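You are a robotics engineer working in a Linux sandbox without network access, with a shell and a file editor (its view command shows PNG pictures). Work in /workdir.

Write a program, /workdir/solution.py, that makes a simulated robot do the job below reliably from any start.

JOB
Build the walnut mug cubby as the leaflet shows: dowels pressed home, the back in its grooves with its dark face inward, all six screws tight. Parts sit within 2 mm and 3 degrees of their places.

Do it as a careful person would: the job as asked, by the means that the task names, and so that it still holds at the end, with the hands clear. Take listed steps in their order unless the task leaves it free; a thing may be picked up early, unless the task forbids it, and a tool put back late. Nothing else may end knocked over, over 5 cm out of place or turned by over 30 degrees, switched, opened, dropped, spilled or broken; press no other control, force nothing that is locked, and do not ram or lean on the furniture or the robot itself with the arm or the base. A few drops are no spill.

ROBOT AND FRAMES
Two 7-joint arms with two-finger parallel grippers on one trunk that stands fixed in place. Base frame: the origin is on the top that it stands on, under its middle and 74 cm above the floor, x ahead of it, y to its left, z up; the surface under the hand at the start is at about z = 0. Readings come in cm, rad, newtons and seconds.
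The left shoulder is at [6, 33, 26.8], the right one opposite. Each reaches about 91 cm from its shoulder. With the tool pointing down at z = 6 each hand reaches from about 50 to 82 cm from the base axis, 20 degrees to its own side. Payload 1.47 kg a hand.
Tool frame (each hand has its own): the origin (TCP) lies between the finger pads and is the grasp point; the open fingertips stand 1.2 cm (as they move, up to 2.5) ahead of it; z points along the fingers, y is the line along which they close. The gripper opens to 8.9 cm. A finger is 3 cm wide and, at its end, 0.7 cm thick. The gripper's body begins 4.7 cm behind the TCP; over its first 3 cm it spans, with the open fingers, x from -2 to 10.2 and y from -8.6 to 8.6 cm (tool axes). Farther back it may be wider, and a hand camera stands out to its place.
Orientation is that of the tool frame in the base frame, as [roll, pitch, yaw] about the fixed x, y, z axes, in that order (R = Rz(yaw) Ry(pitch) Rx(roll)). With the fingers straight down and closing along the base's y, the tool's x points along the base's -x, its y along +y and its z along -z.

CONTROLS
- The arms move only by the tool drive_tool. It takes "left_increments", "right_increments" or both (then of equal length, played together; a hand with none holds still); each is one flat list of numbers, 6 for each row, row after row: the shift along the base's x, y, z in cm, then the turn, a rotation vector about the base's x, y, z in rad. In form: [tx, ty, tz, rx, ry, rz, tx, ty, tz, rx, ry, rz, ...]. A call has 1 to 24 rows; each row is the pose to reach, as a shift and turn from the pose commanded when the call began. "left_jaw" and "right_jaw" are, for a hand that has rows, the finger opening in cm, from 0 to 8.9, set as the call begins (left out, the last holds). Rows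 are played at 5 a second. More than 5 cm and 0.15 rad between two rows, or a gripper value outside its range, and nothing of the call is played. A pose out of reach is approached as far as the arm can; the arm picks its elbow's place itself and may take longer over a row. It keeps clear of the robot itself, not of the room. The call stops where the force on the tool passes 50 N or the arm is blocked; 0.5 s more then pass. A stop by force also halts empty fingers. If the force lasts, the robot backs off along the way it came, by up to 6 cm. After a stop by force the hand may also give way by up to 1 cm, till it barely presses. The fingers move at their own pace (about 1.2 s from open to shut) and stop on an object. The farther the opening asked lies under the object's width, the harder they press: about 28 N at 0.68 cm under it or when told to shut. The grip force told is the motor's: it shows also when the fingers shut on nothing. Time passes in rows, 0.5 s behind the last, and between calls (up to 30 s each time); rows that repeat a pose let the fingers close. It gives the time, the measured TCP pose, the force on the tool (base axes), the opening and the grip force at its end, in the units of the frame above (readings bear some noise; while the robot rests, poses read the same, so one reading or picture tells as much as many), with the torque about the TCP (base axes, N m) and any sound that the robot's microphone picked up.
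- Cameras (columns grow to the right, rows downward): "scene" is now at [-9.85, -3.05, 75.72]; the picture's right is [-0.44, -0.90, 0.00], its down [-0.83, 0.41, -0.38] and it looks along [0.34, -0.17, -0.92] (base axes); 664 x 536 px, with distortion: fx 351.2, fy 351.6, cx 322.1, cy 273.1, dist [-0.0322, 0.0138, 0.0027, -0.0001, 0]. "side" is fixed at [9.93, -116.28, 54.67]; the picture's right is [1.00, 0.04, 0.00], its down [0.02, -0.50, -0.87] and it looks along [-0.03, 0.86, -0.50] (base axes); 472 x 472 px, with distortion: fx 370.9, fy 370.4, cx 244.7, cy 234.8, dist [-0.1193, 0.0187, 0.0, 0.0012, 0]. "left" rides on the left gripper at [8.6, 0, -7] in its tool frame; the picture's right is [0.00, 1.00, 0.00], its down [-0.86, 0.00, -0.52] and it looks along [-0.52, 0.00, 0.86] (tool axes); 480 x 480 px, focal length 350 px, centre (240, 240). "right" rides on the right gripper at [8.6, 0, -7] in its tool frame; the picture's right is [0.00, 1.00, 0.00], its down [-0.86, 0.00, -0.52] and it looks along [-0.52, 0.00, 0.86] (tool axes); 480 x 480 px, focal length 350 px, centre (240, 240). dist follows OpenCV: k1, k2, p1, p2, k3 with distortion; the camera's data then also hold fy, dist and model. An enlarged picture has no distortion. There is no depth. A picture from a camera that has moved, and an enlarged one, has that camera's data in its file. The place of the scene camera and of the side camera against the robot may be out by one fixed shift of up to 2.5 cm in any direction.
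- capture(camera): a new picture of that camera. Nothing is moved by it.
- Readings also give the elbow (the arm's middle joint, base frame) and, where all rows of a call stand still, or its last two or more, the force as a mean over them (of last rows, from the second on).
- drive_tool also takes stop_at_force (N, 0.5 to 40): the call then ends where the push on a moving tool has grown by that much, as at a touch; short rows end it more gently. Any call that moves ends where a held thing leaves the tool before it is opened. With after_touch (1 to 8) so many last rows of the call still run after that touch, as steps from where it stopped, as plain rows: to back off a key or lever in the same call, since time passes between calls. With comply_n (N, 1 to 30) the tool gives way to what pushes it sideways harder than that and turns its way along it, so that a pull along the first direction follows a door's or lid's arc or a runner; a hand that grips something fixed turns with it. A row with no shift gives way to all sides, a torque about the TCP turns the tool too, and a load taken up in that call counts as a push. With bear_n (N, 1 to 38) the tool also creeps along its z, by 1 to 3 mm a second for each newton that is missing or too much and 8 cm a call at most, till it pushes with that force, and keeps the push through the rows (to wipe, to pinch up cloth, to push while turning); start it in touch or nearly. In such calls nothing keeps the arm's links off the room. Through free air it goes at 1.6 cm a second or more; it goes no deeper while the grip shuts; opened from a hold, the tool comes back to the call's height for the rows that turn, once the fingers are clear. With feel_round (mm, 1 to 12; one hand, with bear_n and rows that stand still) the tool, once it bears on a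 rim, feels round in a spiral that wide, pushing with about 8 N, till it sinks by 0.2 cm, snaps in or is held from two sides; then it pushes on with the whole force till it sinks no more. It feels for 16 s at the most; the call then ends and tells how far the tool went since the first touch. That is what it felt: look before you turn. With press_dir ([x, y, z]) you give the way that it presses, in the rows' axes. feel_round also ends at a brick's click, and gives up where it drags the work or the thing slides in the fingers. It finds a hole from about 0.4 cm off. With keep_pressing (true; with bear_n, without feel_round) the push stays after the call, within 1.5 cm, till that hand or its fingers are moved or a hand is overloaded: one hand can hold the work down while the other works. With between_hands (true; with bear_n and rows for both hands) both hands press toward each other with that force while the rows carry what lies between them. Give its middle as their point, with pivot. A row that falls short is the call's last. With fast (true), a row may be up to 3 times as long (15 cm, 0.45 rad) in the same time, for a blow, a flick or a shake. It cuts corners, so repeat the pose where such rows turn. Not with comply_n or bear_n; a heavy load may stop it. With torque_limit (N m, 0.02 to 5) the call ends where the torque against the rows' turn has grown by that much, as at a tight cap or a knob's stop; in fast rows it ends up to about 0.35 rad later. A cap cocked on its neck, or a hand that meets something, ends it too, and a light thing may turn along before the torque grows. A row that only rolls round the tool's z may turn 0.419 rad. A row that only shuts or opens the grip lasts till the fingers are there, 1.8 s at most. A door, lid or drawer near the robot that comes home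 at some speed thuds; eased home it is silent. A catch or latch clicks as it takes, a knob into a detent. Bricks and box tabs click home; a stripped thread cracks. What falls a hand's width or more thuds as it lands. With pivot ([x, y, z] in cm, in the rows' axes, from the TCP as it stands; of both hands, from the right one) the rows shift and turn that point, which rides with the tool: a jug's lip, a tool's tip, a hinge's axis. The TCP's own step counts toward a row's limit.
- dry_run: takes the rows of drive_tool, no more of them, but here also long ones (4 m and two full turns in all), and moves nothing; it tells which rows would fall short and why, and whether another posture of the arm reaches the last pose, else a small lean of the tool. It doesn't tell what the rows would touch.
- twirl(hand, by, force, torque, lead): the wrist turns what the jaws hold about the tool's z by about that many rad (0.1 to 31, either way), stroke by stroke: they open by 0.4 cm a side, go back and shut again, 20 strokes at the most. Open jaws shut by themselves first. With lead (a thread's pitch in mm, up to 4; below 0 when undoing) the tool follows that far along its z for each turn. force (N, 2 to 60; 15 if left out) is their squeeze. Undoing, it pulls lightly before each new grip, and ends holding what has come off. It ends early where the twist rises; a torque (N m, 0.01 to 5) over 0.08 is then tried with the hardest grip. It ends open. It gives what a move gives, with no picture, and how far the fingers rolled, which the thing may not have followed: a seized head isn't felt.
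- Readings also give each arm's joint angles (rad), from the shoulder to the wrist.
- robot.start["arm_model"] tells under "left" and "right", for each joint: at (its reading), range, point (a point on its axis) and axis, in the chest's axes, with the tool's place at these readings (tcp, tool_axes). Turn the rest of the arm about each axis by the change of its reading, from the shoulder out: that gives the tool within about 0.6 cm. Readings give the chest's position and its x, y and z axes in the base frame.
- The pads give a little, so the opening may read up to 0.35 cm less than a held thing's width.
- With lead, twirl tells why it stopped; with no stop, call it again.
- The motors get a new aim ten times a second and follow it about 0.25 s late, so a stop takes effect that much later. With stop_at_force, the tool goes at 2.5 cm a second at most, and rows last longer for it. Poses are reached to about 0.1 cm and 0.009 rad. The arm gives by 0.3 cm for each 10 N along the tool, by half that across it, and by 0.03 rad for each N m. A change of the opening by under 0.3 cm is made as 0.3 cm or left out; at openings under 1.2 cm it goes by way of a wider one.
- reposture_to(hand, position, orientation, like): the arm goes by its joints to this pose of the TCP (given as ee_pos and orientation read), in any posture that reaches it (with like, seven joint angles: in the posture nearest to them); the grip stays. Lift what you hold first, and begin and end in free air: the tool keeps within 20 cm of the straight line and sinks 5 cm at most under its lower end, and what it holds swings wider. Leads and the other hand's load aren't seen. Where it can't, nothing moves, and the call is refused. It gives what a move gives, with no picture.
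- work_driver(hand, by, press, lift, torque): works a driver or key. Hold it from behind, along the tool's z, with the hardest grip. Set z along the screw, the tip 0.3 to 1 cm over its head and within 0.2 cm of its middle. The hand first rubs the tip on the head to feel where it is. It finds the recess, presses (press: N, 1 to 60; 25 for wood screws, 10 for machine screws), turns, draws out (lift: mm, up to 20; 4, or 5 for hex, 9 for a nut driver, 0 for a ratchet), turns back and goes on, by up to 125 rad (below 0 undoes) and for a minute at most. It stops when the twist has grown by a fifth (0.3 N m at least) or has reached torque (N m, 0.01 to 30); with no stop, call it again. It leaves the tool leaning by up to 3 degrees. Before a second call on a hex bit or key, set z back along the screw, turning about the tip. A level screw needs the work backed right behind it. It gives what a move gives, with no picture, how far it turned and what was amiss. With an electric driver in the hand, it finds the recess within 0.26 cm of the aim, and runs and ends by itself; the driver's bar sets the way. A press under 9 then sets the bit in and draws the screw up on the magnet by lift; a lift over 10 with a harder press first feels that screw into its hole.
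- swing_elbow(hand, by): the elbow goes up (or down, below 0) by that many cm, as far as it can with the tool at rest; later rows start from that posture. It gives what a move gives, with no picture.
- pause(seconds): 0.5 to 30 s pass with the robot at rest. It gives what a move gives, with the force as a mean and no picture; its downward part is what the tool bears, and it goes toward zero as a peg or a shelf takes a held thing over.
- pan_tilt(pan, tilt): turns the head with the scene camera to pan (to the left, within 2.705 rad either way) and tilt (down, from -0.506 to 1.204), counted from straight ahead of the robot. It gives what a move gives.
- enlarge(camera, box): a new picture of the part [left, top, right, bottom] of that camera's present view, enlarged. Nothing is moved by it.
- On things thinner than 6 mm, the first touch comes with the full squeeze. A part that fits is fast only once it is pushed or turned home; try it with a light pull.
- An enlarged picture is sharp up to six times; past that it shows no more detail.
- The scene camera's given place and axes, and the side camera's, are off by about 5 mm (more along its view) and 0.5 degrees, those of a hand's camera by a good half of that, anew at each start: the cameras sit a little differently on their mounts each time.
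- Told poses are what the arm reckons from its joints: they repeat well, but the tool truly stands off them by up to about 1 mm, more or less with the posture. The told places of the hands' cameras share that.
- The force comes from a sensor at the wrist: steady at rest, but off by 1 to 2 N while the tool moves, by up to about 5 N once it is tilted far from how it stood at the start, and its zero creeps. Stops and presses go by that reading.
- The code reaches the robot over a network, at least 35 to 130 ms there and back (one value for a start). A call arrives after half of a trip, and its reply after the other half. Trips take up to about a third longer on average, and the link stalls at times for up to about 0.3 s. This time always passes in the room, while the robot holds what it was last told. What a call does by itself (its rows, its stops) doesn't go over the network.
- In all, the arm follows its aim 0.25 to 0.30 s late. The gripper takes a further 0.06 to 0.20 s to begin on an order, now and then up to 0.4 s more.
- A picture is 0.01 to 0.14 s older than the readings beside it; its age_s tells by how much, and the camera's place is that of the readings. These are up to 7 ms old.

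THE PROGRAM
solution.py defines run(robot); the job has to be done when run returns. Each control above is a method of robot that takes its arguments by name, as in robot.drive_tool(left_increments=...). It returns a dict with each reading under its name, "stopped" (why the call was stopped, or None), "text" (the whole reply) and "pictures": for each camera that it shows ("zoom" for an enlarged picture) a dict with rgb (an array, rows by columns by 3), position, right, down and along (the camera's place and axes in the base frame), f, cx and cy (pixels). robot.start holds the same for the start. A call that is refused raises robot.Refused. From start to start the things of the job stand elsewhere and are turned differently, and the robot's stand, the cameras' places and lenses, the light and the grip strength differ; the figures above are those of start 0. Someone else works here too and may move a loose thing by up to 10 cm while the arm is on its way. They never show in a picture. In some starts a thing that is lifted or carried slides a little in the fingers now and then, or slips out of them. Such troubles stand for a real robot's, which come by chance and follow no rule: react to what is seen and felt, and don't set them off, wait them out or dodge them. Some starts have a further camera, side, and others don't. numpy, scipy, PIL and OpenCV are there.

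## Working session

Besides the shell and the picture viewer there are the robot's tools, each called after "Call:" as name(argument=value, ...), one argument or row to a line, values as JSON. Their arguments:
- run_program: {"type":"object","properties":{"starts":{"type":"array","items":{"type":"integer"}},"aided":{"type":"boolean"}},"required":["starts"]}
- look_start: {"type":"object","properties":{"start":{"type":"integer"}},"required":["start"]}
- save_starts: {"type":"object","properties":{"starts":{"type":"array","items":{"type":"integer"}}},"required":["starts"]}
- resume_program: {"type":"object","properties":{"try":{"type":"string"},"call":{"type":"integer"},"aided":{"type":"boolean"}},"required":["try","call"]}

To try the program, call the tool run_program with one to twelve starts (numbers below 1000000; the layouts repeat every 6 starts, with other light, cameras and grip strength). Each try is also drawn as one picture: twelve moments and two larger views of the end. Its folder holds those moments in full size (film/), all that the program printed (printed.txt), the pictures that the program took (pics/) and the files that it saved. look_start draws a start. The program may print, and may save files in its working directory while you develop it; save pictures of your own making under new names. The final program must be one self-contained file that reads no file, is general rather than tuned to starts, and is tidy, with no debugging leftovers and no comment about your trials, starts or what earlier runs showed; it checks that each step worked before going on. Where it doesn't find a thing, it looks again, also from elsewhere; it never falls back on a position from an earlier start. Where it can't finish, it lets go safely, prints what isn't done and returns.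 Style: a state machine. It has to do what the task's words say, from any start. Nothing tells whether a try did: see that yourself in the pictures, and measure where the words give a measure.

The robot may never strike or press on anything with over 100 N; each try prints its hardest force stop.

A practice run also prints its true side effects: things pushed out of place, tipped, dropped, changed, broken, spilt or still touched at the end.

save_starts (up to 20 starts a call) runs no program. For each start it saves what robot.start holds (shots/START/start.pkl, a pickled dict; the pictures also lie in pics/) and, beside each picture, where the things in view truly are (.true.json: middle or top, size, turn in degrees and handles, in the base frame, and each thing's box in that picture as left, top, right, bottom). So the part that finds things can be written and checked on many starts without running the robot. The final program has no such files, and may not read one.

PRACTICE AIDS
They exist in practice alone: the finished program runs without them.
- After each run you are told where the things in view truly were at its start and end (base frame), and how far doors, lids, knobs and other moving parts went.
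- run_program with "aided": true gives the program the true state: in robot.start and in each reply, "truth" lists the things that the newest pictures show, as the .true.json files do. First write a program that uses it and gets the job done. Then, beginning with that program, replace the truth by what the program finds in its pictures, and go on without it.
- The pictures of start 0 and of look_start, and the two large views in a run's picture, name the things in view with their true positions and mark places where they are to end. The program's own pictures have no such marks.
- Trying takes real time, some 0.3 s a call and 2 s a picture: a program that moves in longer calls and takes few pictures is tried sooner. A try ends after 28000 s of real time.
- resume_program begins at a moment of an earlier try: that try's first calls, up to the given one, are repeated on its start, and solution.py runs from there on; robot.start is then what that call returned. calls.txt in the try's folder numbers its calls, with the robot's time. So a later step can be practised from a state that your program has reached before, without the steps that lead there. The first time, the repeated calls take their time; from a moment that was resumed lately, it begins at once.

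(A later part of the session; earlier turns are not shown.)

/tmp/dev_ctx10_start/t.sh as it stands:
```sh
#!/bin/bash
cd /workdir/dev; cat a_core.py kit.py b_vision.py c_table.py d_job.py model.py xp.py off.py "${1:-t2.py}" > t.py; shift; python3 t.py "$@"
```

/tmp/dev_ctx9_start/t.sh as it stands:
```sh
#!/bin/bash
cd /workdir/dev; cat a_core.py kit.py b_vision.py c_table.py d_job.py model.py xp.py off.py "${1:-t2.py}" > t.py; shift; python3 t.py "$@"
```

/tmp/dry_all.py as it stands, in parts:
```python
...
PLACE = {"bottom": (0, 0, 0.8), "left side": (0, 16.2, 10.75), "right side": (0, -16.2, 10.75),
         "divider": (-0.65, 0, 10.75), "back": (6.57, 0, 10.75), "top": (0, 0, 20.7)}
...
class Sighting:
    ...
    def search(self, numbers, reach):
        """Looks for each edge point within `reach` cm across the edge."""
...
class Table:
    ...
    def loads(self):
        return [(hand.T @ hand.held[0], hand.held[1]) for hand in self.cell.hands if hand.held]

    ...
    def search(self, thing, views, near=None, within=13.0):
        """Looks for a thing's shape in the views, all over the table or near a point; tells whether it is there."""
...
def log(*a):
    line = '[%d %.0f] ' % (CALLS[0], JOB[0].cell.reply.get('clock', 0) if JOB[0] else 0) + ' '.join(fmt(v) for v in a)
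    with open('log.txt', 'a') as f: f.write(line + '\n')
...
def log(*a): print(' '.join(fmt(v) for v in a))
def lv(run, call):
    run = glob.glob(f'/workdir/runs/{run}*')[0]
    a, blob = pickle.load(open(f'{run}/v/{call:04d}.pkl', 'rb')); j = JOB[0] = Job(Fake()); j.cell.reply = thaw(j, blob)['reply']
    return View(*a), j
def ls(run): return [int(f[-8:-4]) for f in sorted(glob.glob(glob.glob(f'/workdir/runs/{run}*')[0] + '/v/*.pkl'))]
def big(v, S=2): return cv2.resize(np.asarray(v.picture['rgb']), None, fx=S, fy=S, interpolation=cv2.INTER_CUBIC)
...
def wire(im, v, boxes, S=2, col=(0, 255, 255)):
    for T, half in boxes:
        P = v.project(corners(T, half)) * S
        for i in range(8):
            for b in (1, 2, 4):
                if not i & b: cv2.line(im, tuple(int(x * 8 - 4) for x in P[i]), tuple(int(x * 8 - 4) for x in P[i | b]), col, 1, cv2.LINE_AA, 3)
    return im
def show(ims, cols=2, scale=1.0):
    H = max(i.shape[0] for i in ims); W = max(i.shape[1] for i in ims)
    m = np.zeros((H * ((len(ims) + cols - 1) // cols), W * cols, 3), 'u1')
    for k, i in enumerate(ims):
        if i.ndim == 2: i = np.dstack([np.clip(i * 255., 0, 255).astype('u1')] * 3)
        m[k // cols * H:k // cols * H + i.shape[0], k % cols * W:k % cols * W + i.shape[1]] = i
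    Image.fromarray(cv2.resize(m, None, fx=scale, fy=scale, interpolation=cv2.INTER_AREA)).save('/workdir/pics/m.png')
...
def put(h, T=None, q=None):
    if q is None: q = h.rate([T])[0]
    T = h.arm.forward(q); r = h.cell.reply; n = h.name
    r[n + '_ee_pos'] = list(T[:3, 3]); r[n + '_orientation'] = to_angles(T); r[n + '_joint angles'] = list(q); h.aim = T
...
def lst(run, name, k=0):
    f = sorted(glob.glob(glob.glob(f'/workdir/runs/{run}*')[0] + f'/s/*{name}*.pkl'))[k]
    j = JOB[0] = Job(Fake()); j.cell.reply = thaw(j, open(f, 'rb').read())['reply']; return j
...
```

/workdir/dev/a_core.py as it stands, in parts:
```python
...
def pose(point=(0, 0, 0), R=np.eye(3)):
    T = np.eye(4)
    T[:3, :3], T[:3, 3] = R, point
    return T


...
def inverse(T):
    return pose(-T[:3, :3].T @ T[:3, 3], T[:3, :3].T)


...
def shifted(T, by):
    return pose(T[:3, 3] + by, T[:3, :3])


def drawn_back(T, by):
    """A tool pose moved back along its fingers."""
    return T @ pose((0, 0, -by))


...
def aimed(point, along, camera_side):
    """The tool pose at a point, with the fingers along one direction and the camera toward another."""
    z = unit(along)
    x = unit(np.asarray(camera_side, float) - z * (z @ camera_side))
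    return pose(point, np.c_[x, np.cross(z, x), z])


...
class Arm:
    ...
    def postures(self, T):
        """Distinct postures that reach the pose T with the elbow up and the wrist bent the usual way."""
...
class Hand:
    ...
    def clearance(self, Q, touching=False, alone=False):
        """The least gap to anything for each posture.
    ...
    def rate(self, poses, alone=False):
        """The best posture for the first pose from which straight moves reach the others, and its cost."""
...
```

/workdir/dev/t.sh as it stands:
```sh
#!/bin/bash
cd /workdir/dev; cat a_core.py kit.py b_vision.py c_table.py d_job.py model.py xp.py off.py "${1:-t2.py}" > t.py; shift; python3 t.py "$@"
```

```bash
cd /workdir/dev; cat > t2.py <<'EOF'
j = lst('079_start90','set_upright')
hand = j.main
print(hand.name, j.place['cubby'].round(2), j.place['rack'].round(2), hand.held[0].round(2))
print('q', hand.q, 'far', j.far.q, j.far.T[:3,3])
# park far virtually
h=j.far
away = np.array((-14, 52 * h.side, 40))
q = h.rate([aimed(h.base + away, -Z, away)])[0]; put(h, q=q)
seat = pose(PLACE[j.part])
for by in [(0,5,0),(0,4,0),(0,3,0),(0,0,0),(0,-5,0),(0,-4,0),(3,5,0),(3,0,0)]:
    T = j.place['cubby'] @ shifted(seat, by) @ inverse(hand.held[0])
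    Q = hand.arm.postures(drawn_back(T,4))
    print(by, T[:3,3].round(1), len(Q), hand.clearance(Q).round(2) if len(Q) else None, hand.rate([drawn_back(T,4),T])[1])
EOF
./t.sh t2.py; grep -n "site\|TROUBLE" /workdir/runs/079_start90/log.txt | cut -c1-220 | head -20
```

```text
right [[  1.     0.02   0.    28.22]
 [ -0.02   1.     0.   -22.62]
 [  0.     0.     1.     0.  ]
 [  0.     0.     0.     1.  ]] [[ 0.99 -0.15  0.   26.85]
 [ 0.15  0.99  0.   12.79]
 [ 0.    0.    1.    0.  ]
 [ 0.    0.    0.    1.  ]] [[ 1.    0.    0.   -0.32]
 [ 0.   -1.   -0.   -0.04]
 [ 0.    0.   -1.    6.68]
 [ 0.    0.    0.    1.  ]]
q [ 0.22  -0.298 -0.138  2.395  1.576  1.475  2.615] far [-0.353 -0.215  0.11   2.314  1.464  1.796 -0.543] [44.   15.76 41.96]
(0, 5, 0) [29.1 -1.5 17.4] 3 [0.18 0.18 0.18] inf
(0, 4, 0) [29.  -2.5 17.4] 3 [1.16 1.16 1.16] 1.1279956051100124
(0, 3, 0) [29.  -3.5 17.4] 3 [1.5 1.5 1.5] 0.954174024564238
(0, 0, 0) [28.9 -6.5 17.4] 3 [3.39 3.39 3.39] 0.4661051689263371
(0, -5, 0) [ 28.8 -11.5  17.4] 3 [3.8 3.8 3.8] 0.4873681010339814
(0, -4, 0) [ 28.8 -10.5  17.4] 3 [3.8 3.8 3.8] 0.4834095970347074
(3, 5, 0) [32.1 -1.5 17.4] 3 [0.69 0.69 0.69] 1.3766331531985014
(3, 0, 0) [31.9 -6.5 17.4] 3 [3.78 3.78 3.78] 0.45408595084450537
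10:[43 72] site (28.00 -23.00 0.00 | -4.50) cubby (20.68 -34.85 0.00 | 0.73) [13.926 14.452 13.455]
14:[60 101] site (28.00 -23.00 0.00 | -4.50) cubby (26.83 -25.28 0.00 | 2.21) [2.566 3.337 2.311]
18:[76 125] site (28.00 -23.00 0.00 | -4.50) cubby (28.27 -23.16 0.00 | 4.45) [0.314 1.453 1.995]
20:[94 150] site (28.00 -23.00 0.00 | -4.50) cubby (27.65 -23.04 0.00 | 2.55) [0.349 1.7   1.008]
22:[106 169] site (28.00 -23.00 0.00 | -4.50) cubby (28.70 -22.71 0.00 | -0.65) [0.759 0.325 1.463]
24:[121 190] site (28.00 -23.00 0.00 | -4.50) cubby (28.36 -22.73 0.00 | -1.68) [0.445 0.348 0.927]
76:[276 447] TROUBLE set_upright the right hand can't reach its place None
78:[277 448] TROUBLE set_upright the right hand can't reach its place None
80:[278 449] TROUBLE set_upright the right hand can't reach its place None
82:[279 450] TROUBLE set_upright the right hand can't reach its place None
84:[280 451] TROUBLE set_upright the right hand can't reach its place None
86:[281 452] TROUBLE set_upright the right hand can't reach its place None
```

```bash
cd /workdir/dev; grep -n "over\|TROUBLE\|in rack back\|at board\|STATE\|start_back" /workdir/runs/079_start91/log.txt | tail -32 | cut -c1-260; cat > t2.py <<'EOF'
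calls = [c for c in ls('079_start91') if c > 670]
print(calls)
ims=[]
for c in calls[:6]:
    v,j = lv('079_start91',c)
    im = big(v,1)
    if j.main.held: wire(im, v, j.loads(), 1)
    ims.append(im)
show(ims,3)
EOF
./t.sh t2.py
```

```text
185:[534 858] STATE set_dowel divider [3.5 0.  1.6] real 976
199:[570 903] STATE press_dowel divider [3.5 0.  1.6] real 1033
206:[580 915] STATE fetch_board divider [3.5 0.  1.6] real 1047
210:[593 934] at board [0.058 0.008 0.01 ]
211:[594 936] STATE lift_board divider [3.5 0.  1.6] real 1066
212:[596 940] STATE pass_foot divider [3.5 0.  1.6] real 1071
216:[615 975] STATE pass_head divider [3.5 0.  1.6] real 1108
220:[632 1009] STATE set_upright divider [3.5 0.  1.6] real 1149
226:[652 1048] STATE press_upright divider [3.5 0.  1.6] real 1192
240:[675 1093] STATE fetch_board back [3.5 0.  1.6] real 1257
243:[690 1113] in rack back 0 [ 0.011  0.211 -0.     0.007 -0.    -0.002] 0.932 [0.142 0.036 0.049 0.002 0.002 0.002]
244:[692 1117] at board [ 0.059 -0.007  0.05 ]
245:[693 1118] STATE lift_board back [3.5 0.  1.6] real 1281
246:[695 1122] STATE start_back back [3.5 0.  1.6] real 1286
247:[709 1155] over [-0.003  0.008  0.023 -0.002  0.011 -0.001  0.289 -0.054  0.001] [0.333 0.842] 393 (6.36 0.03 34.37 | -0.42 -0.51 0.03) [0.187 0.03  0.751 0.003 0.006 0.003 0.073 0.159 0.004]
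248:[709 1155] TROUBLE start_back the board isn't seen over the cubby None
249:[709 1155] STATE start_back back [3.5 0.  1.6] real 1345
252:[732 1208] over [-0.044  0.003  0.007 -0.     0.007 -0.     0.093 -0.05  -0.   ] [0.4   0.878] 394 (6.47 0.07 33.51 | -0.00 0.12 -0.02) [0.182 0.03  0.986 0.003 0.005 0.003 0.068 0.159 0.004]
253:[732 1208] TROUBLE start_back the board isn't seen over the cubby None
254:[732 1208] STATE start_back back [3.5 0.  1.6] real 1448
256:[752 1257] over [-0.063  0.002  0.366 -0.     0.006 -0.     0.078 -0.041 -0.   ] [0.429 0.858] 394 (6.39 0.05 33.17 | -0.23 -0.02 -0.05) [0.181 0.03  0.368 0.003 0.004 0.003 0.07  0.159 0.004]
257:[752 1257] TROUBLE start_back the board isn't seen over the cubby None
258:[752 1257] STATE start_back back [3.5 0.  1.6] real 1512
260:[769 1298] over [-0.088  0.002  0.016 -0.     0.006 -0.     0.051 -0.062 -0.   ] [0.405 0.807] 394 (6.49 0.10 33.51 | -0.12 0.05 -0.17) [0.183 0.03  0.965 0.003 0.005 0.003 0.069 0.159 0.004]
261:[769 1298] TROUBLE start_back the board isn't seen over the cubby None
262:[769 1298] STATE start_back back [3.5 0.  1.6] real 1562
264:[786 1343] over [-0.095  0.007  0.002 -0.002  0.014 -0.001  0.232 -0.067 -0.001] [0.358 0.82 ] 395 (6.33 0.08 33.87 | -0.41 0.18 -0.19) [0.184 0.03  0.987 0.003 0.005 0.003 0.073 0.159 0.004]
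265:[786 1343] TROUBLE start_back the board isn't seen over the cubby None
266:[786 1343] STATE start_back back [3.5 0.  1.6] real 1634
268:[805 1390] over [-0.04  -0.    -0.054  0.     0.014 -0.     0.025 -0.045  0.001] [0.229 0.83 ] 393 (6.61 -0.05 33.87 | -1.27 0.09 0.10) [0.189 0.03  0.468 0.003 0.006 0.003 0.165 0.16  0.004]
269:[805 1390] TROUBLE start_back the board isn't seen over the cubby None
270:[805 1390] STATE start_back back [3.5 0.  1.6] real 1725
[675, 686, 690, 709, 723, 732, 743, 752, 761, 769, 778, 786, 797, 805]
```

View /workdir/pics/m.png

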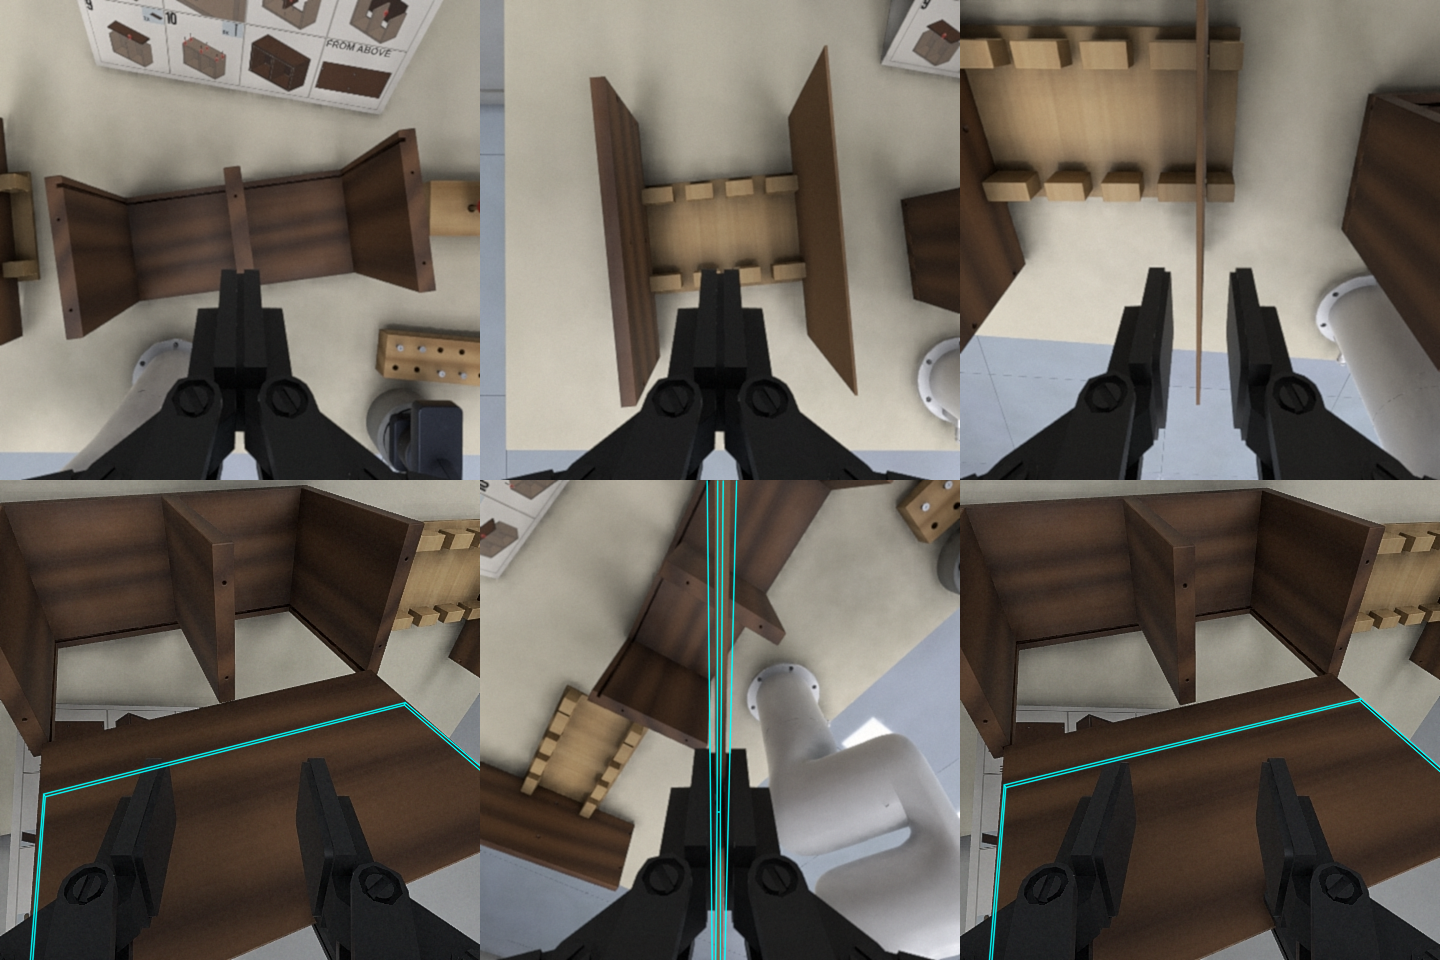

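```bash
cd /workdir/dev; for d in /workdir/runs/079_* /workdir/runs/075_*; do grep -A1 "STATE start_back" $d/log.txt | grep " over" | head -1 | awk -v d=$(basename $d) '{print d, $0}' | sed 's/  */ /g' | cut -c1-200; done; echo; for d in /workdir/runs/079_* /workdir/runs/075_*; do grep -A2 "STATE lay_top" $d/log.txt | grep " over" | head -1 | awk -v d=$(basename $d) '{print d, $0}' | sed 's/  */ /g' | cut -c1-200; done; sed -n '/^class Sighting/,/^class Silh/p' b_vision.py
```

```text
079_start85 [677 1121] over [ 0.101 0.005 0.037 -0.001 -0.002 -0. 0.012 0.027 0.001] [0.874 0.964] 386 (6.54 -0.08 33.60 | 0.29 -0.06 0.05) [0.181 0.03 0.045 0.003 0.004 0.003 0.064 0.159 0.003]
079_start86 [729 1178] over [-0.111 0. 0.034 -0. 0.003 -0. -0.026 -0.04 -0.003] [0.809 0.812] 394 (6.59 0.12 33.49 | -0.40 -0.08 0.19) [0.182 0.03 0.052 0.003 0.004 0.003 0.067 0.159 0.003]
079_start87 [708 1160] over [-0.081 0.002 0.037 -0.001 0.008 0. 0.175 0.072 0. ] [0.964 0.835] 393 (6.42 -0.05 33.56 | -0.24 -0.34 -0.02) [0.182 0.03 0.051 0.003 0.004 0.003 0.065 0.159 0.003]
079_start88 [659 1136] over [ 0.064 -0.001 -0.043 -0. 0.005 0. 0.02 -0.064 0.002] [0.927 0.879] 389 (6.61 -0.08 33.59 | -0.08 -0.19 -0.28) [0.182 0.03 0.049 0.003 0.004 0.003 0.068 0.159 0.003]
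079_start89 [670 1101] over [ 0.209 0.003 0.069 0. 0.002 0. 0.074 -0.008 0. ] [0.92 0.783] 392 (6.50 -0.22 33.46 | 0.29 -0.03 0.23) [0.181 0.03 0.049 0.003 0.004 0.003 0.066 0.159 0.003]
079_start91 [709 1155] over [-0.003 0.008 0.023 -0.002 0.011 -0.001 0.289 -0.054 0.001] [0.333 0.842] 393 (6.36 0.03 34.37 | -0.42 -0.51 0.03) [0.187 0.03 0.751 0.003 0.006 0.003 0.073 0.159 0.004]
079_start92 [764 1302] over [ 0.112 0.004 0.043 -0.001 0.003 0.001 -0.031 -0.001 -0.001] [0.91 0.845] 394 (6.63 -0.09 33.54 | -0.06 -0.17 0.08) [0.182 0.03 0.049 0.003 0.004 0.003 0.065 0.159 0.003]
079_start93 [690 1113] over [-0.081 -0. 0.029 0. 0.006 -0. 0.034 0.054 0.001] [0.982 0.906] 393 (6.50 -0.01 33.52 | -0.03 0.26 0.00) [0.181 0.03 0.048 0.003 0.004 0.003 0.065 0.159 0.003]
079_start94 [687 1150] over [-0.049 -0.001 0.063 -0. -0.001 0.001 -0.021 0.099 -0.001] [0.89 0.861] 389 (6.68 -0.04 33.50 | 0.27 -0.20 -0.16) [0.182 0.03 0.05 0.003 0.004 0.003 0.069 0.159 0.003]
079_start95 [674 1155] over [ 0.102 0.001 0.024 -0.001 0.008 0. -0.015 -0.018 0.002] [0.946 0.869] 389 (6.56 -0.16 33.55 | -0.17 0.24 -0.34) [0.18 0.03 0.046 0.003 0.004 0.003 0.065 0.159 0.003]
079_start96 [685 1150] over [-0.041 0.003 0.046 0. 0.003 0. 0.047 -0.034 0.001] [0.91 0.889] 404 (6.51 0.05 33.46 | -0.05 0.48 -0.10) [0.181 0.03 0.048 0.003 0.004 0.003 0.065 0.159 0.003]
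075_start72 [676 1170] over [ 0.103 0.001 0.017 -0. -0.004 0. 0.075 -0.065 0.001] [0.955 0.946] 405 (6.42 -0.05 33.51 | 0.22 0.10 -0.16) [0.182 0.03 0.047 0.003 0.004 0.003 0.061 0.159 0.003]
075_start75 [657 1113] over [-0.076 0.002 0.035 -0. -0.001 0.001 0.073 0.104 0.002] [0.919 0.913] 393 (6.53 -0.02 33.54 | 0.30 -0.09 0.01) [0.183 0.03 0.053 0.003 0.004 0.003 0.063 0.159 0.003]
075_start76 [633 1117] over [-0.055 -0.003 0.031 0. -0.009 0.001 -0.074 -0.035 -0.001] [0.891 0.704] 388 (6.64 0.21 33.51 | 0.78 -0.22 0.03) [0.182 0.03 0.052 0.003 0.004 0.003 0.073 0.159 0.003]
075_start77 [637 1103] over [ 0.009 0.003 0.039 -0. -0.002 0. -0.033 -0.024 -0.002] [0.954 0.889] 389 (6.65 0.01 33.45 | 0.29 -0.19 0.42) [0.183 0.03 0.047 0.003 0.004 0.003 0.066 0.159 0.003]
075_start78 [645 1193] over [ 0.06 0.004 0.097 -0.001 0.003 -0. 0.06 0.018 0.001] [0.955 0.926] 404 (6.49 -0.14 33.40 | -0.32 0.06 0.16) [0.181 0.03 0.047 0.003 0.004 0.003 0.062 0.159 0.003]
075_start79 [592 1007] over [ 0.122 0.001 0.049 -0. 0.005 0. 0.034 -0.068 0.001] [0.945 0.977] 388 (6.57 -0.10 33.47 | -0.15 -0.31 0.21) [0.181 0.03 0.044 0.003 0.004 0.003 0.062 0.159 0.003]
075_start80 [651 1102] over [-0.121 0.002 0.016 -0. -0. 0. -0.034 -0.059 0.002] [0.936 0.852] 393 (6.59 0.15 33.55 | 0.01 0.03 0.07) [0.183 0.03 0.051 0.003 0.004 0.003 0.066 0.159 0.003]
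075_start81 [697 1157] over [-0.04 0.005 0.042 -0.001 -0. -0.001 0.049 -0.018 0.001] [0.936 0.863] 393 (6.42 0.08 33.50 | -0.11 0.08 0.15) [0.183 0.03 0.049 0.003 0.004 0.003 0.064 0.159 0.003]
075_start82 [593 1053] over [ 0.039 0.007 0.03 -0.001 -0.002 -0. 0.028 -0.024 0.002] [0.855 0.903] 391 (6.48 0.03 33.52 | 0.24 -0.05 -0.03) [0.182 0.03 0.05 0.003 0.004 0.003 0.067 0.159 0.003]
075_start83 [626 1096] over [ 0.119 -0.002 0.01 0.001 0.006 0. -0.121 -0.008 0.003] [0.955 0.964] 392 (6.68 -0.16 33.50 | -0.21 -0.00 -0.04) [0.182 0.03 0.048 0.003 0.004 0.003 0.063 0.159 0.003]

079_start85 [766 1317] over [-0.325 0.029 0.419 0.002 -0.002 0.008 0.076 -0.044 0.001] [0.981 0.802] 167 (-2.06 -2.74 24.65 | 0.07 0.50 0.11) [0.095 0.078 0.114 0.011 0.008 0.016 0.042 0.045 0.001]
079_start86 [819 1384] over [-0.307 0.075 -0.122 -0.005 -0.005 -0.001 0.046 0.039 0.003] [0.985 0.741] 174 (-2.43 -3.38 24.82 | 0.22 -0.14 -0.54) [0.091 0.072 0.084 0.01 0.004 0.015 0.042 0.046 0.001]
079_start87 [798 1354] over [ 0.198 -0.028 0.112 0.018 0.002 0.002 -0.188 -0.179 0.003] [0.982 0.707] 164 (-2.50 -2.59 24.43 | -0.78 0.88 -0.05) [0.107 0.079 0.108 0.011 0.008 0.017 0.043 0.046 0.001]
079_start88 [749 1334] over [ 0.277 0.062 0.011 -0.011 -0.002 0.005 -0.075 0.203 -0.003] [1. 0.845] 181 (-2.68 -3.16 24.79 | 0.25 -0.16 0.23) [0.096 0.079 0.104 0.011 0.008 0.016 0.043 0.045 0.001]
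079_start89 [761 1292] over [ 0.038 0.021 0.136 0.001 -0.004 0.002 -0.076 0.077 0. ] [1. 0.903] 175 (-2.43 -3.05 24.69 | -0.08 0.33 -0.09) [0.087 0.07 0.085 0.01 0.004 0.014 0.041 0.043 0.001]
079_start92 [851 1496] over [-0.417 -0.016 0.442 0.008 -0.006 0.005 0.075 0.023 0. ] [1. 0.663] 175 (-1.90 -2.97 24.66 | -0.17 0.49 -0.52) [0.08 0.067 0.076 0.008 0.004 0.013 0.043 0.048 0.001]
079_start93 [781 1315] over [ 0.157 -0.027 -0.096 0.012 -0.001 0.002 0.007 -0.139 -0. ] [1. 0.914] 175 (-2.75 -2.85 24.47 | -0.83 0.53 0.20) [0.095 0.075 0.104 0.01 0.007 0.015 0.041 0.044 0.001]
079_start94 [778 1346] over [ 0.043 0.01 -0.267 0.002 -0. -0.001 -0.019 -0.229 0.003] [0.984 0.657] 172 (-2.67 -3.06 24.60 | -0.36 0.21 -0.32) [0.087 0.071 0.089 0.011 0.004 0.015 0.041 0.044 0.001]
079_start95 [765 1350] over [ 0.136 0.021 0.334 0.001 -0.005 0.004 -0.042 0.069 0. ] [0.984 0.902] 174 (-2.25 -2.67 24.63 | -0.28 0.41 -0.49) [0.082 0.078 0.087 0.01 0.004 0.016 0.041 0.044 0.001]
079_start96 [773 1336] over [-0.246 0.023 0.108 -0.013 -0. -0.001 0.011 0.119 -0.003] [1. 0.818] 165 (-2.28 2.95 24.45 | 0.27 0.60 0.20) [0.092 0.081 0.115 0.015 0.008 0.017 0.043 0.046 0.001]
075_start72 [764 1360] over [-0.093 0.005 0.407 -0.013 -0.062 0.005 -0.071 0.235 0.004] [0.934 0.649] 174 (-1.56 2.95 24.48 | 0.74 0.62 3.14) [0.055 0.069 0.058 0.011 0.002 0.015 0.044 0.046 0.001]
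075_start75 [746 1306] over [ 0.059 -0.009 -0.256 0.009 0.003 0.001 -0.082 -0.186 -0.001] [1. 0.924] 157 (-2.61 -3.08 24.70 | -0.30 0.17 0.23) [0.098 0.072 0.109 0.011 0.009 0.018 0.042 0.045 0.001]
075_start76 [740 1357] over [ 0.049 0.006 0.096 0.002 0. 0.003 -0.006 0.045 0.006] [0.964 0.783] 166 (-2.47 -2.89 24.62 | -0.01 -0.15 -0.53) [0.1 0.08 0.109 0.011 0.008 0.016 0.043 0.046 0.001]
075_start77 [725 1294] over [-0.39 -0.011 0.256 0.009 -0.003 0. -0.023 0.027 0.002] [0.982 0.947] 170 (-1.97 -3.10 24.44 | -0.62 0.27 -0.59) [0.089 0.079 0.093 0.011 0.004 0.017 0.041 0.043 0.001]
075_start78 [734 1393] over [-0.256 -0.006 0.563 -0.005 0.007 -0.003 -0.114 0.004 0.001] [0.964 0.766] 175 (-1.97 2.63 24.71 | -0.06 0.21 -0.56) [0.08 0.072 0.082 0.01 0.004 0.014 0.045 0.049 0.001]
075_start79 [681 1207] over [ 0.073 0.059 -0.015 -0.013 -0.004 0.003 0.044 0.097 -0.002] [0.982 0.667] 174 (-2.70 -3.12 24.94 | 0.39 -0.20 0.30) [0.101 0.078 0.106 0.011 0.008 0.016 0.044 0.047 0.001]
075_start80 [736 1294] over [-0.177 -0.037 0.31 0.007 -0.013 0.006 0.083 0.081 -0.003] [0.972 0.733] 176 (-2.25 -3.02 24.57 | -0.16 0.54 -0.46) [0.078 0.064 0.074 0.008 0.004 0.013 0.042 0.045 0.001]
075_start81 [786 1348] over [-0.215 -0.051 0.535 0.016 0.003 0.006 0.044 0.024 -0.003] [1. 0.72] 175 (-2.15 -2.76 24.48 | -0.69 0.75 0.34) [0.077 0.07 0.081 0.01 0.003 0.014 0.042 0.044 0.001]
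075_start82 [699 1290] over [-0.422 0.004 0.378 0.012 -0.007 0.003 0.055 0.048 -0.002] [1. 0.734] 173 (-1.93 -2.98 24.54 | -0.42 0.75 -0.21) [0.075 0.064 0.078 0.009 0.003 0.012 0.042 0.044 0.001]
075_start83 [716 1297] over [-0.263 0.057 0.143 0.004 -0.081 0.002 -0.07 0.044 -0.006] [1. 0.667] 180 (-1.44 -3.75 24.63 | -0.11 0.15 -4.24) [0.049 0.063 0.05 0.006 0.001 0.006 0.042 0.043 0.001]
class Sighting:
    """The edges of one rigid thing in one view: the outline of its boxes, or else its round spots.

    `place` gives the thing's pose from the numbers that are sought. The image is lower inside the edges."""

    def __init__(self, view, place, boxes=(), hiders=(), rings=None, image=None, camera=None, rounding=BOARD_ROUNDING):
        self.view, self.place, self.boxes, self.hiders, self.rings = view, place, boxes, hiders, rings
        self.image = image if image is not None else view.unwooden if rings is None else view.grey
        self.camera = camera or (lambda numbers: view.T)
        self.rounding, self.wooden = rounding, rings is None and rounding == BOARD_ROUNDING

    def in_camera(self, numbers, points):
        return apply(inverse(self.camera(numbers)) @ self.place(numbers), points)

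    def visible(self, T):
        """The edge rows that are in sight; of an outline, those that have no other box right beside them."""
        view, solids = self.view, [*self.hiders, *((T @ B, half) for B, half in self.boxes)]
        if self.rings is not None:
            seen = view.sees(apply(T, self.rings[:, 0]), solids)
            return self.rings[np.repeat(seen.reshape(-1, RING).all(1), RING)]
        eye = apply(inverse(T), view.T[:3, 3])
        rows = np.concatenate([box_outline(B, half, eye, self.rounding) for B, half in self.boxes])
        free = [np.isinf(view.meets(apply(T, rows[:, 0] + (gap + 0.42 * self.rounding) * rows[:, 2]), solids))
                for gap in (0.03, 0.25)]
        return rows[view.sees(apply(T, rows[:, 0]), self.hiders) & free[0] & free[1]]

    def search(self, numbers, reach):
        """Looks for each edge point within `reach` cm across the edge."""
        view, rows = self.view, self.visible(self.place(numbers))
        reach = reach if self.rings is None else min(reach, 0.5)
        points = self.in_camera(numbers, rows[:, 0])
        pixels = view.pixels(points)
        along, out = (view.pixels(self.in_camera(numbers, rows[:, 0] + 0.05 * rows[:, k])) - pixels for k in (1, 2))
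        along /= np.linalg.norm(along, axis=1, keepdims=True) + 1e-9
        normal = along[:, ::-1] * (1, -1)
        normal *= np.sign((normal * out).sum(1))[:, None]
        scale = points[:, 2] / view.f
        span = int(np.clip(reach / np.median(scale), 2, 70)) + 2 if len(rows) else 2
        offsets = np.arange(-span, span + 1)
        grid = pixels[:, None] + offsets[:, None] * normal[:, None]
        profile = np.mean([sample(self.image, grid + s * along[:, None]) for s in (-1.5, 0, 1.5)], 0)
        rise = ndimage.gaussian_filter1d(profile, 0.8, axis=1, order=1, mode="nearest") * view.inside(grid, 1)
        peaks = (rise[:, 1:-1] >= rise[:, :-2]) & (rise[:, 1:-1] > rise[:, 2:])
        best = 1 + np.argmax(peaks * rise[:, 1:-1] * (1 - 0.4 * np.abs(offsets[1:-1]) / span), 1)
        before, top, after = (rise[np.arange(len(rows)), best + k] for k in (-1, 0, 1))
        found = (top > 2) & (top >= np.maximum(before, after)) & (top > before + after - top)
        offset = offsets[best] + 0.5 * (before - after) / np.minimum(before - 2 * top + after, -1e-9)
        if self.rings is not None and len(rows):
            swell = np.median((offset * scale).reshape(-1, 2, RING // 2).mean(1), 1)
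            offset -= np.repeat(np.clip(swell, -0.08, 0.08), RING) / scale
        self.expected, self.points = len(rows), rows[found, 0]
        self.normal, self.scale = normal[found], scale[found]
        self.target = (pixels + offset[:, None] * normal)[found]
        inner, outer = (sample(view.red, self.target + k * self.normal) for k in (-2, 0.5))
        shaded = (outer > 0.5 * inner) & self.wooden  # more wood lies beyond: a narrow face in the shade
        self.trust = np.where(shaded & (shaded.sum() < 0.6 * len(shaded)), 0.15, 1)

    def misfit(self, numbers):
        """How far, in cm, each edge point that was found lies from the model; the last number is the blur's share."""
        pixels = self.view.pixels(self.in_camera(numbers, self.points))
        blur = numbers[-1] * (self.rings is None)
        return (((pixels - self.target) * self.normal).sum(1) - blur) * self.scale

    def support(self, numbers, tolerance=0.05):
        close = np.abs(self.misfit(numbers)) < np.maximum(tolerance, 0.8 * self.scale)
        return close.sum() / max(self.expected, 1)


class Fit:
    """The numbers that lay the models of some sightings best onto their pictures."""

    def __init__(self, sightings, spread, reach):
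        spread = np.r_[spread, 0.3]
        numbers = np.zeros(len(spread))
        for reach in [*np.geomspace(reach, 0.15, int(np.log(reach / 0.15) / 0.5) + 2), 0.15]:
            for sighting in sightings:
                sighting.search(numbers, reach)
            for _ in range(4):
                misfit = self.misfit(sightings, numbers)
                noise = np.maximum(reach / 5, 0.5 * np.concatenate([s.scale for s in sightings]))
                trust = np.concatenate([s.trust for s in sightings])
                weight = 0.5 * trust / (noise * (1 + (misfit / noise) ** 2) ** 0.7)
                J = np.stack([self.misfit(sightings, numbers + 1e-3 * d) - misfit for d in np.diag(spread)], 1) * 1e3
                J *= weight[:, None]
                information = J.T @ J + np.eye(len(spread))
                numbers = numbers - spread * np.linalg.solve(information, J.T @ (weight * misfit) + numbers / spread)
        self.sightings, self.solution, self.numbers = sightings, numbers, numbers[:-1]
        self.doubt = (np.sqrt(np.diag(np.linalg.inv(information))) * spread)[:-1]
        self.supports = [s.support(numbers) for s in sightings]
        self.support = np.average(self.supports, weights=[s.expected + 1e-9 for s in sightings])

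    def share(self, tolerance):
        """The share of the edge points in sight that lie within this distance of the model."""
        for sighting in self.sightings:
            sighting.search(self.solution, 2 * tolerance)
        close = sum(s.support(self.solution, tolerance) * s.expected for s in self.sightings)
        return close / max(sum(s.expected for s in self.sightings), 20)

    @staticmethod
    def misfit(sightings, numbers):
        return np.concatenate([s.misfit(numbers) for s in sightings])


def mark_slide(view, bit):
    """How far the driver has slid along itself from this pose in the tool, by the cross on its upper end; or None."""
    grid = np.mgrid[-0.7:0.71:0.04, -0.7:0.71:0.04, 0:1].reshape(3, -1).T - DRIVER_LENGTH * Z
    near, far = np.sort(np.abs(grid[:, :2]), 1).T
    cross, slides, matches = (near < 0.11) & (far < 0.5), np.arange(-1.5, 3, 0.01), []
    for slide in slides:
        pixels = view.project(apply(view.tool @ bit, grid + slide * Z))
        inside = view.inside(pixels, 1)
        matches.append(inside.mean() > 0.7 and np.corrcoef(cross[inside], sample(view.unyellow, pixels[inside]))[0, 1])
    log("mark", slides[np.argmax(matches)], max(matches))
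    return slides[np.argmax(matches)] if max(matches) > 0.6 else None


def driver_pose(whole, close, bit, shift, tilt):
    """The bit's pose in the tool's frame, by the driver's cross in one view and its yellow body in another; or None.

    The driver may have shifted and tilted by about so much; how wide its rounded body looks depends on the light."""
    def placed(start, n):
        return turned(shifted(start, n[:3]), (*n[3:5], 0), TILT_POINT)

    for guess, lean in [(guess, lean) for guess in (0, -1, 1.2) for lean in (0, 0.08, -0.08)]:
        found = placed(bit, (0, 0, guess, 0, lean))
        for _ in range(3):
            slide = mark_slide(whole, found)
            start = found @ pose((slide or 0) * Z)
            body = Sighting(close, lambda n: close.tool @ placed(start, n) @ np.diag((1, 1 + n[5], 1, 1)),
                            [DRIVER_BODY], image=close.unyellow, rounding=DRIVER_ROUNDING)
            fit = Fit([body], (shift, shift, 0.3 if slide is None else 0.001, tilt / 2, tilt, 0.02), 0.6)
            found = placed(start, fit.numbers)
            log("body", guess, lean, fit.numbers, fit.support, body.expected)
        if fit.share(0.08) > 0.85:
            return found
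    return None


def hanging_screw(view, bit):
    """How far beside the bit's pose a screw is seen to hang, by its head's rim and its bluish shank; or None."""
    def seen(image, points):
        return sample(image, view.project(apply(view.tool @ bit, points)))

    grid = np.mgrid[-0.6:0.6:0.025, -0.4:0.4:0.025, 0:1].reshape(3, -1).T
    rim = np.array([(-np.cos(a), side * np.sin(a), 0) for a in rad(range(35, 126, 10)) for side in (-1, 1)])
    line, sides = np.outer(np.linspace(1, 2.8, 12), Z), np.outer(np.resize((-1, 1), 12), Y)
    colours, edges = np.log(view.rgb + 12).transpose(2, 0, 1), []
    for points, out in ((HEAD_RADIUS * rim - RECESS * Z, rim), (line + SHANK_RADIUS * sides, sides)):
        inner, outer, beyond = (np.array([seen(colour, grid[:, None] + points + by * out) for colour in colours])
                                for by in (-0.04, 0.04, 0.12))
        step, calm = (np.linalg.norm(outer - other, axis=0) for other in (inner, beyond))
        edges.append((step / (step + calm + 0.1)).mean(1))
    score = np.mean(edges, 0)
    best = np.argmax(score)
    weight = np.maximum(score - score[best] + 0.03, 0) * (np.linalg.norm(grid - grid[best], axis=1) < 0.2)
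    offset = np.average(grid, 0, weight)
    across = np.array([seen(view.yellow, line + offset + y * Y) for y in (-0.35, -0.1, 0, 0.1, 0.35)])
    blue = np.percentile(across[[0, 4]].mean(0) - across[1:4].mean(0), 25)
    log("hanging", offset, edges[0][best], edges[1][best], blue)
    return offset if min(edges[0][best], edges[1][best]) > 0.44 and blue > 0.035 else None


def spot_offset(view, point, radius, image):
    """How far from a point a round spot is seen, which is lower in the image than what is around it; or None."""
    rim = Sighting(view, lambda n: pose((*n[:2], 0)), rings=ring_outline(point, radius), image=image)
    fit = Fit([rim], (0.2, 0.2), 0.5)
    log("spot", fit.numbers, fit.support, rim.expected)
    return np.r_[fit.numbers, 0] if fit.support > 0.6 else None


def screw_head(view, point):
    return spot_offset(view, point, HEAD_RADIUS, 100 * view.red)


def head_height(view, hole):
    """How far over the mouth of a hole a screw's head is seen; or None."""
    offsets = {height: screw_head(view, hole + height * Z) for height in np.arange(10) * 0.3}
    seen = [height for height, off in offsets.items() if off is not None]
    return min(seen, key=lambda height: np.linalg.norm(offsets[height]), default=None)
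```

```bash
cd /workdir/dev; python3 - <<'EOF'
import glob,re
for d in sorted(glob.glob('/workdir/runs/079_*')):
    L=open(d+'/log.txt').read().splitlines()
    st=None; out=[]
    for l in L:
        if 'STATE' in l: st=l.split('STATE ')[1].split()[0]
        if ' pressed ' in l and st=='press_dowel':
            m=re.search(r'pressed (\S+) \[(.*?)\]',l); out.append('%s/%.0f'%(m.group(1),float(m.group(2).split()[2])))
    print(d[-7:],out)
EOF
grep -n "" /workdir/runs/079_start89/log.txt | sed -n '/STATE fetch_dowel/,/STATE fetch_dowel right/p' | grep -v "track\|held\|search" | cut -c1-150 | head -90
```

```text
start85 ['-0.118/28', '-0.286/29', '-0.236/27', '-0.292/26', '-0.162/27', '-0.232/32']
start86 ['-0.207/25', '-0.185/26', '-0.186/29', '-0.377/25', '-0.153/28', '-0.313/28']
start87 ['-0.159/27', '-0.288/29', '-0.163/24', '-0.278/28', '-0.204/28', '-0.248/27']
start88 ['-0.143/24', '-0.324/27', '-0.146/27', '-0.268/30', '-0.248/27', '-0.185/2']
start89 ['-0.131/28', '-0.272/27', '-0.19/29', '-0.326/25', '-0.123/31', '-0.31/29']
start90 ['-0.103/24', '-0.309/24']
start91 ['-0.192/27', '-0.348/28', '-0.091/25', '-0.23/25', '-0.134/2', '-0.204/26']
start92 ['-0.212/28', '-0.317/26', '-0.211/25', '-0.348/26', '-0.174/27', '-0.253/26']
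start93 ['-0.073/23', '-0.243/27', '-0.208/27', '-0.301/26', '-0.176/26', '-0.27/36']
start94 ['-0.171/27', '-0.258/27', '-0.114/26', '-0.332/25', '-0.132/26', '-0.274/25']
start95 ['-0.0969/27', '-0.196/26', '-0.124/26', '-0.204/25', '-0.0842/32', '-0.168/28']
start96 ['-0.139/29', '-0.324/25', '-0.15/27', '-0.299/23', '-0.2/26', '-0.324/28']
20:[79 123] STATE fetch_dowel left side [-4.8 16.2  1.6] real 161
22:[87 135] STATE set_dowel left side [-4.8 16.2  1.6] real 172
24:[96 153] face 0
25:[100 155]    miss [0.016 0.049 0.   ]
26:[101 158] probe [0. 0.] [-0.058 -0.028] 0.49
27:[102 160] pushed 0.67
28:[104 162] STATE press_dowel left side [-4.8 16.2  1.6] real 204
29:[108 168]    press [-2.7 -1.3 12.9] height 0.229 None
30:[109 168]    press [-3.5 -1.4 17.7] height 0.0191 None
31:[110 170]    press [-3.6 -0.4 21.1] height -0.101 None
32:[111 170]    press [-2.1 -3.7 25. ] height -0.131 None
33:[112 171]    press [-1.9 -3.1 27.5] height -0.131 None
34:[112 171] pressed -0.131 [-1.9 -3.1 27.5] None
35:[113 173] STATE fetch_dowel left side [ 3.5 16.2  1.6] real 215
37:[122 187] STATE set_dowel left side [ 3.5 16.2  1.6] real 228
39:[130 203] face 0
40:[134 206]    miss [0.025 0.036 0.   ]
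41:[135 208] probe [0. 0.] [-0.027  0.001] 0.48
42:[136 211] pushed 0.96
43:[138 213] STATE press_dowel left side [ 3.5 16.2  1.6] real 259
44:[142 218]    press [-0.8 -2.5 11.8] height 0.208 None
45:[143 219]    press [-3.1  2.3 17.7] height -0.0323 None
46:[144 220]    press [ 0.2 -1.5 19. ] height -0.182 None
47:[145 221]    press [-1.1 -1.  23.8] height -0.252 None
48:[146 222]    press [-0.8 -1.7 26.8] height -0.272 None
49:[146 222] pressed -0.272 [-0.8 -1.7 26.8] None
50:[147 224] STATE fetch_board left side [ 3.5 16.2  1.6] real 273
53:[157 236] in rack left side 0 [-0.001 -0.073 -0.018 -0.004  0.    -0.004] 0.757 [0.031 0.04  0.035 0.003 0.002 0.002]
54:[159 240] at board [ 0.016 -0.004  0.058]
55:[160 242] STATE lift_board left side [ 3.5 16.2  1.6] real 291
56:[162 246] STATE pass_foot left side [ 3.5 16.2  1.6] real 297
59:[178 281] took [ 0.012 -0.049  0.058] [-0.1 -0.2 -0.4]
60:[181 285] STATE pass_head left side [ 3.5 16.2  1.6] real 349
63:[196 317] took [-0.038 -0.042  0.056] [-1.7 -0.5 -0.3]
64:[199 321] STATE set_upright left side [ 3.5 16.2  1.6] real 399
67:[213 349] sink 1 0 0.0201
68:[218 355] sink 0 0 0.48
69:[219 358] second touch [-0.095 -0.042  0.62 ]
70:[220 360] STATE press_upright left side [ 3.5 16.2  1.6] real 453
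71:[225 367]    press [-3.9 -1.1 11.8] height 1.18 None
72:[226 368]    press [-3.3 -1.9 21. ] height 1.11 None
73:[227 369]    press [-3.9 -1.7 26.1] height 0.98 None
74:[228 370]    press [-2.7 -1.2 29.4] height 0.92 None
75:[229 374]    press [-0.9  0.6 27.2] height 0.58 None
76:[230 375]    press [-1.7 -0.3 31.9] height 0.57 None
77:[231 379]    press [-1.8 -0.4 31.5] height 0.35 None
78:[232 384]    press [ 2.1 -0.3 29.1] height 0.2 None
79:[233 388]    press [-1.2  1.  31.1] height 0.04 None
80:[234 392]    press [ 1.1  0.  31.1] height -0.07 None
81:[235 396]    press [-1.9  0.2 34.4] height -0.1 None
82:[235 396] pressed -0.1 [-1.9  0.2 34.4] None
84:[244 409] STATE fetch_dowel right side [ -4.8 -16.2   1.6] real 514
100:[280 458] STATE fetch_dowel right side [  3.5 -16.2   1.6] real 583
102:[290 472] STATE set_dowel right side [  3.5 -16.2   1.6] real 601
104:[298 486] face 8.88e-16
105:[302 489]    miss [ 0.005  0.05  -0.   ]
106:[303 491] probe [0. 0.] [0.056 0.039] 0.4
107:[304 494] pushed 0.95
108:[307 497] STATE press_dowel right side [  3.5 -16.2   1.6] real 629
109:[311 503]    press [-0.4  2.  10.6] height 0.194 None
110:[312 504]    press [ 0.7  2.8 16.9] height -0.0762 None
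111:[313 505]    press [-0.9  0.6 19.3] height -0.186 None
112:[314 506]    press [-1.3  1.4 22.3] height -0.296 None
113:[315 507]    press [ 0.2  2.  25. ] height -0.326 None
114:[315 507] pressed -0.326 [ 0.2  2.  25. ] None
115:[316 508] STATE fetch_board right side [  3.5 -16.2   1.6] real 642
118:[328 528] in rack right side 0 [ 0.015 -0.068  0.008 -0.006  0.     0.   ] 1 [0.023 0.036 0.038 0.003 0.002 0.002]
119:[330 533] at board [0.119 0.077 0.303]
120:[331 534] STATE lift_board right side [  3.5 -16.2   1.6] real 665
121:[333 538] STATE pass_foot right side [  3.5 -16.2   1.6] real 670
124:[350 574] took [0.046 0.019 0.07 ] [-0.3 -0.9  0.2]
125:[353 578] STATE pass_head right side [  3.5 -16.2   1.6] real 726
128:[367 607] took [ 0.029 -0.007  0.025] [-1.7 -0.9 -0.4]
129:[370 611] STATE set_upright right side [  3.5 -16.2   1.6] real 763
132:[384 640] sink 1 0 -0.0163
133:[392 649] sink 0 0 0.444
134:[393 651] second touch [-0.07  -0.024  0.574]
135:[394 653] STATE press_upright right side [  3.5 -16.2   1.6] real 809
136:[400 661]    press [-2.2  1.5 11.4] height 1.19 None
137:[401 662]    press [-2.2  2.5 19.7] height 1.11 None
138:[402 663]    press [-3.5  2.8 26.7] height 1 None
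139:[403 664]    press [-3.   2.5 29.5] height 0.92 None
140:[404 668]    press [-2.9  1.6 27.4] height 0.62 None
141:[405 669]    press [-1.8  0.7 31.1] height 0.62 None
142:[406 674]    press [-1.3  0.5 30.8] height 0.4 None
143:[407 678]    press [-1.9  0.4 30.7] height 0.24 None
144:[408 682]    press [-0.9  0.4 32. ] height 0.15 None
145:[409 686]    press [ 1.8  0.  31.5] height 0.04 None
146:[410 690]    press [-1.1 -0.1 33.7] height -0.06 None
147:[411 695]    press [ 0.4  1.1 35.2] height -0.11 None
```

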